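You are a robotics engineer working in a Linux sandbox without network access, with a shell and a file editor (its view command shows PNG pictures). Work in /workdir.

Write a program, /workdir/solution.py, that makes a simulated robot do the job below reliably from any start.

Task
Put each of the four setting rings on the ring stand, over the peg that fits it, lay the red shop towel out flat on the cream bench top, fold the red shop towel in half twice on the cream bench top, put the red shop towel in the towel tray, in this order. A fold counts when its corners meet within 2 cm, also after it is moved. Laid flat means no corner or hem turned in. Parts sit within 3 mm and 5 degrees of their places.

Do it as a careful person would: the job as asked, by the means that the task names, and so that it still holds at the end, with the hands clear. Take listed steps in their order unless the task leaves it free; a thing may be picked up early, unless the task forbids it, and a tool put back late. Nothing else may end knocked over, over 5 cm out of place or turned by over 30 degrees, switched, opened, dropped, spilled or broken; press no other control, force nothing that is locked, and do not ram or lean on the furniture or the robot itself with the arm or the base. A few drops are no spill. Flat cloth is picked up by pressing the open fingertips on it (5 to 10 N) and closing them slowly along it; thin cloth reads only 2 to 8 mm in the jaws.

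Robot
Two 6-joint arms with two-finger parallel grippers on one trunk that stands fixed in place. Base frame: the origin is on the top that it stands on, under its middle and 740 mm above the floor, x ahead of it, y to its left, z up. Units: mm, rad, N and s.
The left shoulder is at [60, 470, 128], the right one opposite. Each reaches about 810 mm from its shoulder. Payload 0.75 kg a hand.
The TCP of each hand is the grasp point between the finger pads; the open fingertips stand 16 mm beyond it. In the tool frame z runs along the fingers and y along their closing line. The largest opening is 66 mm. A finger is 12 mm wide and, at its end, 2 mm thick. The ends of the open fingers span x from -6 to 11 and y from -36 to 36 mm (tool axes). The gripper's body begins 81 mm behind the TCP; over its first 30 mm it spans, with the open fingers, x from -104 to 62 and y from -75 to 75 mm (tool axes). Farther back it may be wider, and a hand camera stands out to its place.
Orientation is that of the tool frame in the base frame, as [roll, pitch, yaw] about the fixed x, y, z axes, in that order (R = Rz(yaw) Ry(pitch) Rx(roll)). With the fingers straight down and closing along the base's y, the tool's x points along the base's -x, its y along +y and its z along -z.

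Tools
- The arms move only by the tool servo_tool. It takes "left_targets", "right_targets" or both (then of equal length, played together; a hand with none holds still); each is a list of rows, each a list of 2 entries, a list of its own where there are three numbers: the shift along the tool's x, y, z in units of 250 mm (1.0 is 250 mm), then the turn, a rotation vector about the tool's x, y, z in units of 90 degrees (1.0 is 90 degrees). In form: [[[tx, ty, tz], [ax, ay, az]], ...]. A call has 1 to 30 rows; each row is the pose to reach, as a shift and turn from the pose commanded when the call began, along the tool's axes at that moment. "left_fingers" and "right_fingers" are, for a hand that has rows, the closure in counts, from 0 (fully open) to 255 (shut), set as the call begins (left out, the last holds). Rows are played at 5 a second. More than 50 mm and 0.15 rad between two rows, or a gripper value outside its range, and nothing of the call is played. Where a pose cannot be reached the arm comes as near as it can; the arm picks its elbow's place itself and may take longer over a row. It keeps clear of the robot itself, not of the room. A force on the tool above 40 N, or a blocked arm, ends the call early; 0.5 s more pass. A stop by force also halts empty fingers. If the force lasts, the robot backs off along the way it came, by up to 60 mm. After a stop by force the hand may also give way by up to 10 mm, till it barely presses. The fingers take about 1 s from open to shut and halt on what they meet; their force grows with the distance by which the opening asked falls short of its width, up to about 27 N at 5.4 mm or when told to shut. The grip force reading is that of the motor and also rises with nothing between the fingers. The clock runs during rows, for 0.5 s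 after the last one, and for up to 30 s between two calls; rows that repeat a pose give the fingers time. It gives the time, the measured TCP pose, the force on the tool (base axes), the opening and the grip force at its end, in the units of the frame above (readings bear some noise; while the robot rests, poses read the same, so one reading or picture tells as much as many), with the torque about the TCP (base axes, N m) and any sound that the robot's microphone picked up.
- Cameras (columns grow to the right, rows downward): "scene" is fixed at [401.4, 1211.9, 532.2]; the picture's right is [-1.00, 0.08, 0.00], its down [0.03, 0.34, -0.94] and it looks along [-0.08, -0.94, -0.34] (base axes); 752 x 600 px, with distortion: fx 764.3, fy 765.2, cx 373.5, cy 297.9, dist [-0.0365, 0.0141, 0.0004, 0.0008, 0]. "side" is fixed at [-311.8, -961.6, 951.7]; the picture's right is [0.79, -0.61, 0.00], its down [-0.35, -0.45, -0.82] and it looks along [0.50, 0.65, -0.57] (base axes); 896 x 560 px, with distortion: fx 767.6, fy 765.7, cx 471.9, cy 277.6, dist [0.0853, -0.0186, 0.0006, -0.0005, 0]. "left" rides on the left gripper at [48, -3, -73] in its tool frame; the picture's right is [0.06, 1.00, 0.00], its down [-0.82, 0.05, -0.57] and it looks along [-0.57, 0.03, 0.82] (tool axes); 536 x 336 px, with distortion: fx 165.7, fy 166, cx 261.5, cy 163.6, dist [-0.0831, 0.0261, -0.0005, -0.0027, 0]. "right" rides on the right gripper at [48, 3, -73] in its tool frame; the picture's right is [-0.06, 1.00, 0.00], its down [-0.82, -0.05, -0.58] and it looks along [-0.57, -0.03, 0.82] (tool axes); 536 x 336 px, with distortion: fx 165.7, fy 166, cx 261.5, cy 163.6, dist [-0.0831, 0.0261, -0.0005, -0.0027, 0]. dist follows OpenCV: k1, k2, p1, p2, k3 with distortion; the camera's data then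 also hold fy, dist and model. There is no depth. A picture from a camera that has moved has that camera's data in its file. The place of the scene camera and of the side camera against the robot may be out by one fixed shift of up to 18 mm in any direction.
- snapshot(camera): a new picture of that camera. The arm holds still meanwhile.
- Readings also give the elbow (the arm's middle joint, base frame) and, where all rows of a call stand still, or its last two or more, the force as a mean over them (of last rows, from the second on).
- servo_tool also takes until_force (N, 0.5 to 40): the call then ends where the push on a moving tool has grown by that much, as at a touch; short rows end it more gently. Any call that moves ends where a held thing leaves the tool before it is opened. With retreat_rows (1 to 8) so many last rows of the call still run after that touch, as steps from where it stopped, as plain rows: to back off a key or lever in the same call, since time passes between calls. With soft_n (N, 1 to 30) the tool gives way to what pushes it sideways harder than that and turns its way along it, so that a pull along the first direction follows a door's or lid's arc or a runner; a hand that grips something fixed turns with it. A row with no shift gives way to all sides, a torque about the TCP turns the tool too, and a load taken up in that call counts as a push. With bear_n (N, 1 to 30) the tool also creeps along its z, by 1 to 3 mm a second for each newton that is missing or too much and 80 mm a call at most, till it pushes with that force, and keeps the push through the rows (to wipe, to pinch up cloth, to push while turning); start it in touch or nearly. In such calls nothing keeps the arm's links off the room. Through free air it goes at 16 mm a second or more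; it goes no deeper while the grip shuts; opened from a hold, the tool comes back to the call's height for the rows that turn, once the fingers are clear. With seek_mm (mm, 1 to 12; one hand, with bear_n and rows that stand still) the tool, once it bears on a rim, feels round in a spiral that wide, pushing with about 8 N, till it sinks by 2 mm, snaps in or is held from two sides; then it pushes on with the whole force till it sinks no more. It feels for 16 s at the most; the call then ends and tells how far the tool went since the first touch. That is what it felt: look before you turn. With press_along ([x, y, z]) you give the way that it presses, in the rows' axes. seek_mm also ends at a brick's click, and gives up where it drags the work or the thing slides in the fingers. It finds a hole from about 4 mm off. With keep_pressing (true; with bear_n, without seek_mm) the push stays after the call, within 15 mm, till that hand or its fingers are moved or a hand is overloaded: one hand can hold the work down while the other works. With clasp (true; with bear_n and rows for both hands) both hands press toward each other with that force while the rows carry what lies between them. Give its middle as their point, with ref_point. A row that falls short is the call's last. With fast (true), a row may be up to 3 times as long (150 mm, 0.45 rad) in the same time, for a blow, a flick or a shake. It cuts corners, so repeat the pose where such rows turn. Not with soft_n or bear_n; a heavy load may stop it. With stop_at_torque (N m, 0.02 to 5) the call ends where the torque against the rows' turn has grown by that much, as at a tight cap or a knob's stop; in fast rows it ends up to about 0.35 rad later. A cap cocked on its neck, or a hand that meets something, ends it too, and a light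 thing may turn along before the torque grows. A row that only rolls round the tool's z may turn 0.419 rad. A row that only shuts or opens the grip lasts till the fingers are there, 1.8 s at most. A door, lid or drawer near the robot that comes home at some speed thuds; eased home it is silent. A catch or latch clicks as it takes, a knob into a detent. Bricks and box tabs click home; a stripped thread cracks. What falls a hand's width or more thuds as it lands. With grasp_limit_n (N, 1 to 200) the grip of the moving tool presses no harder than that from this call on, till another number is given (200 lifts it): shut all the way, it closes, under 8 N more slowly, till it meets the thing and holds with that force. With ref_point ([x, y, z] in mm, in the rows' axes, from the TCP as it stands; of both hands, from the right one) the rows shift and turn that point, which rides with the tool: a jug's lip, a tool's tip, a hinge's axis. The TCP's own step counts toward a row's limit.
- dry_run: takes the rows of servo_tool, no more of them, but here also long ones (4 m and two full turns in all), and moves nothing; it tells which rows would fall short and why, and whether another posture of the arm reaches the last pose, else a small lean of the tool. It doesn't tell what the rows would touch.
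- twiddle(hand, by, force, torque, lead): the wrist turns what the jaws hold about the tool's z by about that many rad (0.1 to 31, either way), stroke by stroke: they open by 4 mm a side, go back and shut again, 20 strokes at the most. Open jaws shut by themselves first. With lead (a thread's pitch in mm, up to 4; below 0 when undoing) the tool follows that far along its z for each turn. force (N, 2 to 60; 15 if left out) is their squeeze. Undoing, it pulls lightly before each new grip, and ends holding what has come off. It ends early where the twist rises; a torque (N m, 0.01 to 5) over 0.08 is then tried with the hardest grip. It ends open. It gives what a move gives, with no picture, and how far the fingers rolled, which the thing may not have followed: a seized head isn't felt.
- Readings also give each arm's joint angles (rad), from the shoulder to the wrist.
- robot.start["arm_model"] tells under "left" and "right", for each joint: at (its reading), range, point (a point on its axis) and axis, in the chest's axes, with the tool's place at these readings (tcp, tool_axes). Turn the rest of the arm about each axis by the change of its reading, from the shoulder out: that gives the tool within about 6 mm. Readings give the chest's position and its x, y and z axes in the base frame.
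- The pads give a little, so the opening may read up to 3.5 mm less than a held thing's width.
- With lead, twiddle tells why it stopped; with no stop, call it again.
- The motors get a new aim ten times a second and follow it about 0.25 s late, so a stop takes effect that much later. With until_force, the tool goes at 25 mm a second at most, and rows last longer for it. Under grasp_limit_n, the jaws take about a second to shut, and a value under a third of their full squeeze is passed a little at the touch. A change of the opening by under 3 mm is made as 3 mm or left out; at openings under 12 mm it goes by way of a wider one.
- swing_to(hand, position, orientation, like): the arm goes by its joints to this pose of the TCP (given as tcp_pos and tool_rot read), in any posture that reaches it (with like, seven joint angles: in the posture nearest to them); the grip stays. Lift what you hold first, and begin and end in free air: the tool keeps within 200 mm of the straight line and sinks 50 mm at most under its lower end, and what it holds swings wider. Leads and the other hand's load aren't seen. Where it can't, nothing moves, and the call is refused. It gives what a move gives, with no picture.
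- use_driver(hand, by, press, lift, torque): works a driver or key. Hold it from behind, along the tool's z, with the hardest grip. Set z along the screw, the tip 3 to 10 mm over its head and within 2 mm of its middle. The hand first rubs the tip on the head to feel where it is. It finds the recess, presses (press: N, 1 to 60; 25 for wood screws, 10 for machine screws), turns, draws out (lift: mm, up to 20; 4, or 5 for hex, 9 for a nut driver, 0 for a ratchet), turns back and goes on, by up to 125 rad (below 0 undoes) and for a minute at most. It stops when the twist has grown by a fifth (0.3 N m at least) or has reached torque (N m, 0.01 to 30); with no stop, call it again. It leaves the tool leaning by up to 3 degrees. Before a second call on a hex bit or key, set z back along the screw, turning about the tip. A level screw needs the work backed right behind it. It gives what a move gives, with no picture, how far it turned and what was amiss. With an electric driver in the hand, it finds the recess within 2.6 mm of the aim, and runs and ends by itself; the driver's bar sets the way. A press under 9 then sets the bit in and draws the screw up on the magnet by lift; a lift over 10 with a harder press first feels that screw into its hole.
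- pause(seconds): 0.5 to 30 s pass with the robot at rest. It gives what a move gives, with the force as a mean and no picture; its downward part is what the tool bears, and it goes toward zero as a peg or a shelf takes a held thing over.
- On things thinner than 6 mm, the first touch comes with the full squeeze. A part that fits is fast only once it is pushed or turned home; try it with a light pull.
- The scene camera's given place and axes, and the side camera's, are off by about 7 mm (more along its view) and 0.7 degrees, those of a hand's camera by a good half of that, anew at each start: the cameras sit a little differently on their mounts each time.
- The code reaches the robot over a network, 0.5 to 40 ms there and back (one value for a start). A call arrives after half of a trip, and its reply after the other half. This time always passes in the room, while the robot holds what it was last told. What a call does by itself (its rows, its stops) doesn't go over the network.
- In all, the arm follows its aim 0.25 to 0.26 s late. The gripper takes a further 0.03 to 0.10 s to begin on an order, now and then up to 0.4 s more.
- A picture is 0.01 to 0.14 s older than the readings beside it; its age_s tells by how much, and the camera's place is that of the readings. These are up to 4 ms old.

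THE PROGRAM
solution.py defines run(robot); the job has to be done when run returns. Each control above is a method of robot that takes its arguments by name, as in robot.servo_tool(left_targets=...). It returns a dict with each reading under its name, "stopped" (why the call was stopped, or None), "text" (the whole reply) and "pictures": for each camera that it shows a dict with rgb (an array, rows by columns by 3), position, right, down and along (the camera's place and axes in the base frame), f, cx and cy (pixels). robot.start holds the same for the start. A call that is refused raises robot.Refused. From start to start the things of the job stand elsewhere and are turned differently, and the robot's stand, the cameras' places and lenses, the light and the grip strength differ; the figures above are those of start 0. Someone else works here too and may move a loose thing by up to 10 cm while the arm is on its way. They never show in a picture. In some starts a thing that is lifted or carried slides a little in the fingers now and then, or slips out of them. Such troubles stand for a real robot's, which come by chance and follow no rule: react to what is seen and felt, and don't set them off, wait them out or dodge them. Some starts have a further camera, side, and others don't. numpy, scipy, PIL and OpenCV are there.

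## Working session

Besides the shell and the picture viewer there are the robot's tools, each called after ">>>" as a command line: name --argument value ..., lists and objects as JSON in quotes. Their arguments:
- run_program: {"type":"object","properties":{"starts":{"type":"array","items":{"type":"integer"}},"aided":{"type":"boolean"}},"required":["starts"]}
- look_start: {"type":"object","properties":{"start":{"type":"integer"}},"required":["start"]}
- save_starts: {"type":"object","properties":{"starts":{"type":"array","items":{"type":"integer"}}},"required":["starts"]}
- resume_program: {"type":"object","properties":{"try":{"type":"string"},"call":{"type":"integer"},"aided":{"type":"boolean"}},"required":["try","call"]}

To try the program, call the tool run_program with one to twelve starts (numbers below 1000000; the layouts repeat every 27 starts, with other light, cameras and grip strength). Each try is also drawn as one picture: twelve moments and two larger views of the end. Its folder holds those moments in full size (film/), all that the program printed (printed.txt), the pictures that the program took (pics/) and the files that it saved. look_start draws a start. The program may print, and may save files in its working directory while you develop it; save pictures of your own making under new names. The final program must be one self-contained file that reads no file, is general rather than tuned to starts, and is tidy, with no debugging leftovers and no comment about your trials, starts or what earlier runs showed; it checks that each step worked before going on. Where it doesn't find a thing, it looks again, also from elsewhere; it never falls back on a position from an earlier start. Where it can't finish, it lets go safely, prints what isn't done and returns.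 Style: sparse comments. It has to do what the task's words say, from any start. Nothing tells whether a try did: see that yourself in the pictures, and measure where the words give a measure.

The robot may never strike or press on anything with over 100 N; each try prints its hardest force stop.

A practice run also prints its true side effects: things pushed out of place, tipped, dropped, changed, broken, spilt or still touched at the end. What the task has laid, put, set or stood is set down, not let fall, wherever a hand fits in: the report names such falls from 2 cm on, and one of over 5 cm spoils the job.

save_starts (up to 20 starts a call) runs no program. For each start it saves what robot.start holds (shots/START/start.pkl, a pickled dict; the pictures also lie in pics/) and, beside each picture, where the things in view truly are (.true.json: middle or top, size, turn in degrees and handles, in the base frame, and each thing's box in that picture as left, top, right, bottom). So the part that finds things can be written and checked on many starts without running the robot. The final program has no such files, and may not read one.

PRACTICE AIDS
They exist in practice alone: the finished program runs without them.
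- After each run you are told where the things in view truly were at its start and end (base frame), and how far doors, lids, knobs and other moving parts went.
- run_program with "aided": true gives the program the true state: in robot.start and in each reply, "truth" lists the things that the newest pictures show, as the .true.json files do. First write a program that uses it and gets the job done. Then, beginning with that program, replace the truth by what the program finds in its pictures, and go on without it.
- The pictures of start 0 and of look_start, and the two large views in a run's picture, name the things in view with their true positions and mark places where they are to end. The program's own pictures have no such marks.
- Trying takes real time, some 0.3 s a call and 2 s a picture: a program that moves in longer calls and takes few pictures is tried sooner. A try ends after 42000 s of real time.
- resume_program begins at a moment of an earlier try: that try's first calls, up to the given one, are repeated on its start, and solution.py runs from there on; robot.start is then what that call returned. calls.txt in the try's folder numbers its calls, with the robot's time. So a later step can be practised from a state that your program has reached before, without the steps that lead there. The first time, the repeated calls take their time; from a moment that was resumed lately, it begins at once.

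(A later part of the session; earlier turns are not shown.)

View /tmp/qa.png

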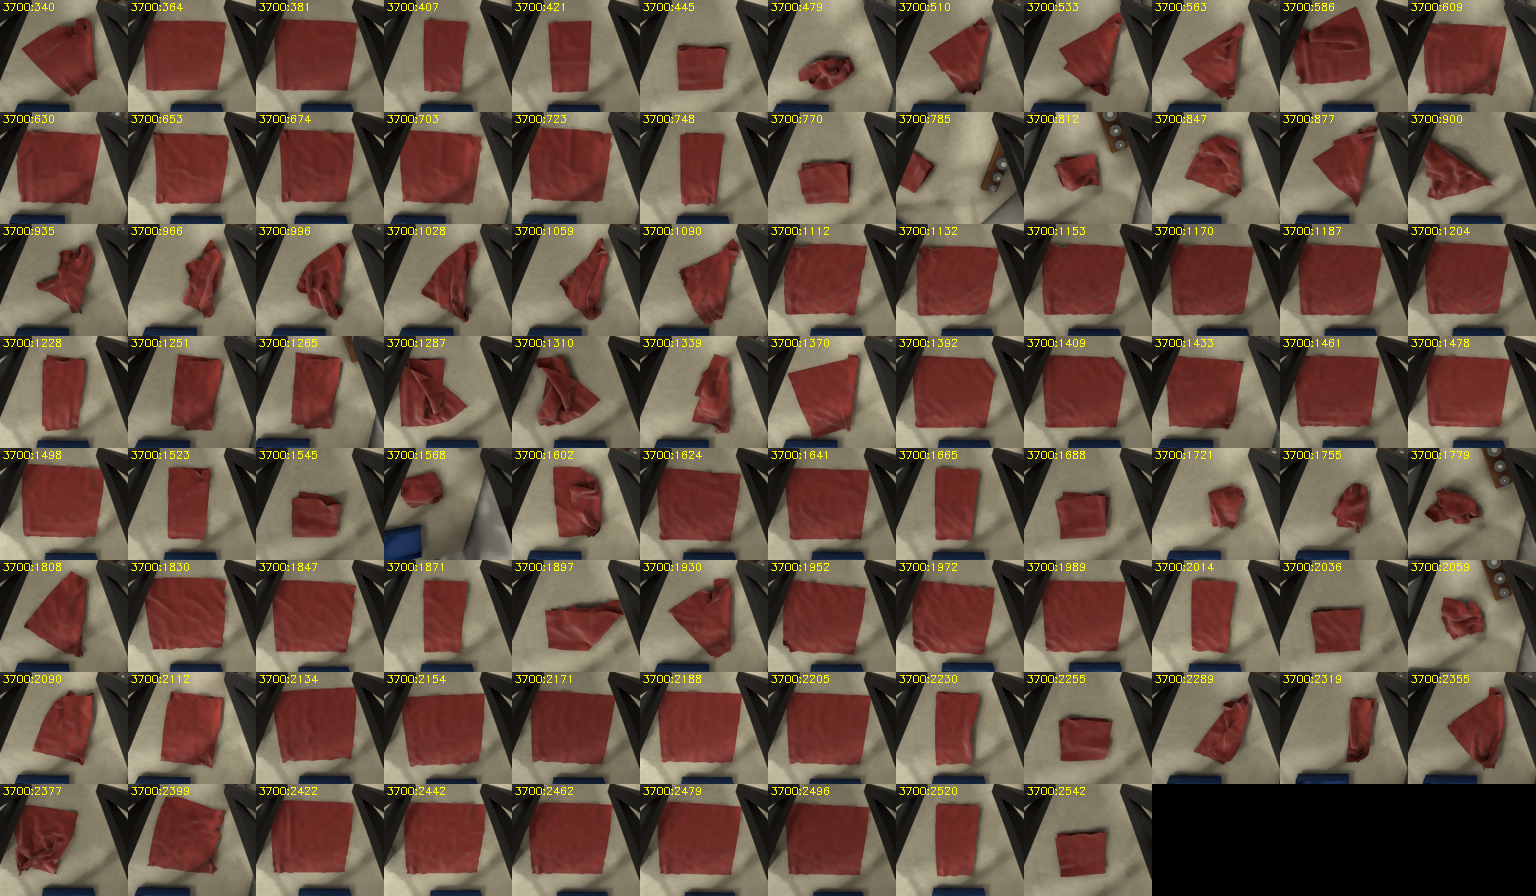

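View /tmp/qb.png

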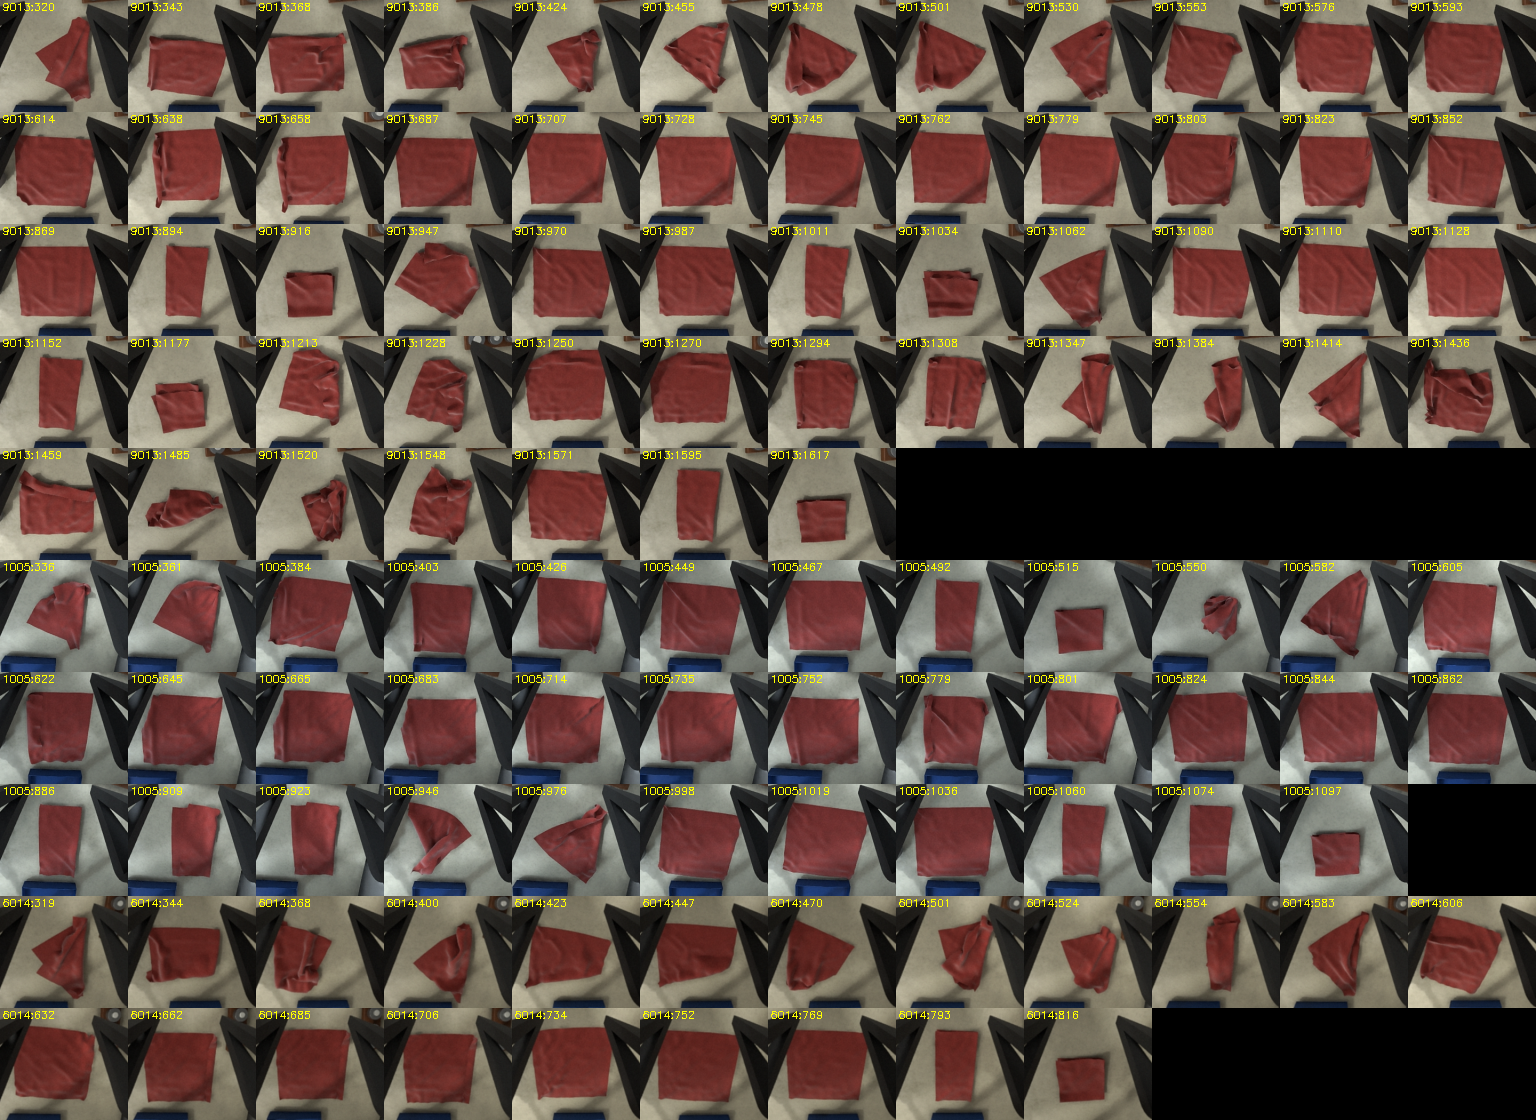

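```bash
cd /workdir && cmp solution.py runs/170_start3700/solution.py && echo "identical to the tested file"; grep -nE "dbg|DBG|STATE|truth|imwrite|open\(" solution.py; grep -nE "^(import|from)" solution.py
```

```text
identical to the tested file
2:import itertools
4:import cv2
5:import numpy as np
6:from scipy.optimize import least_squares
7:from scipy.spatial.transform import Rotation
```

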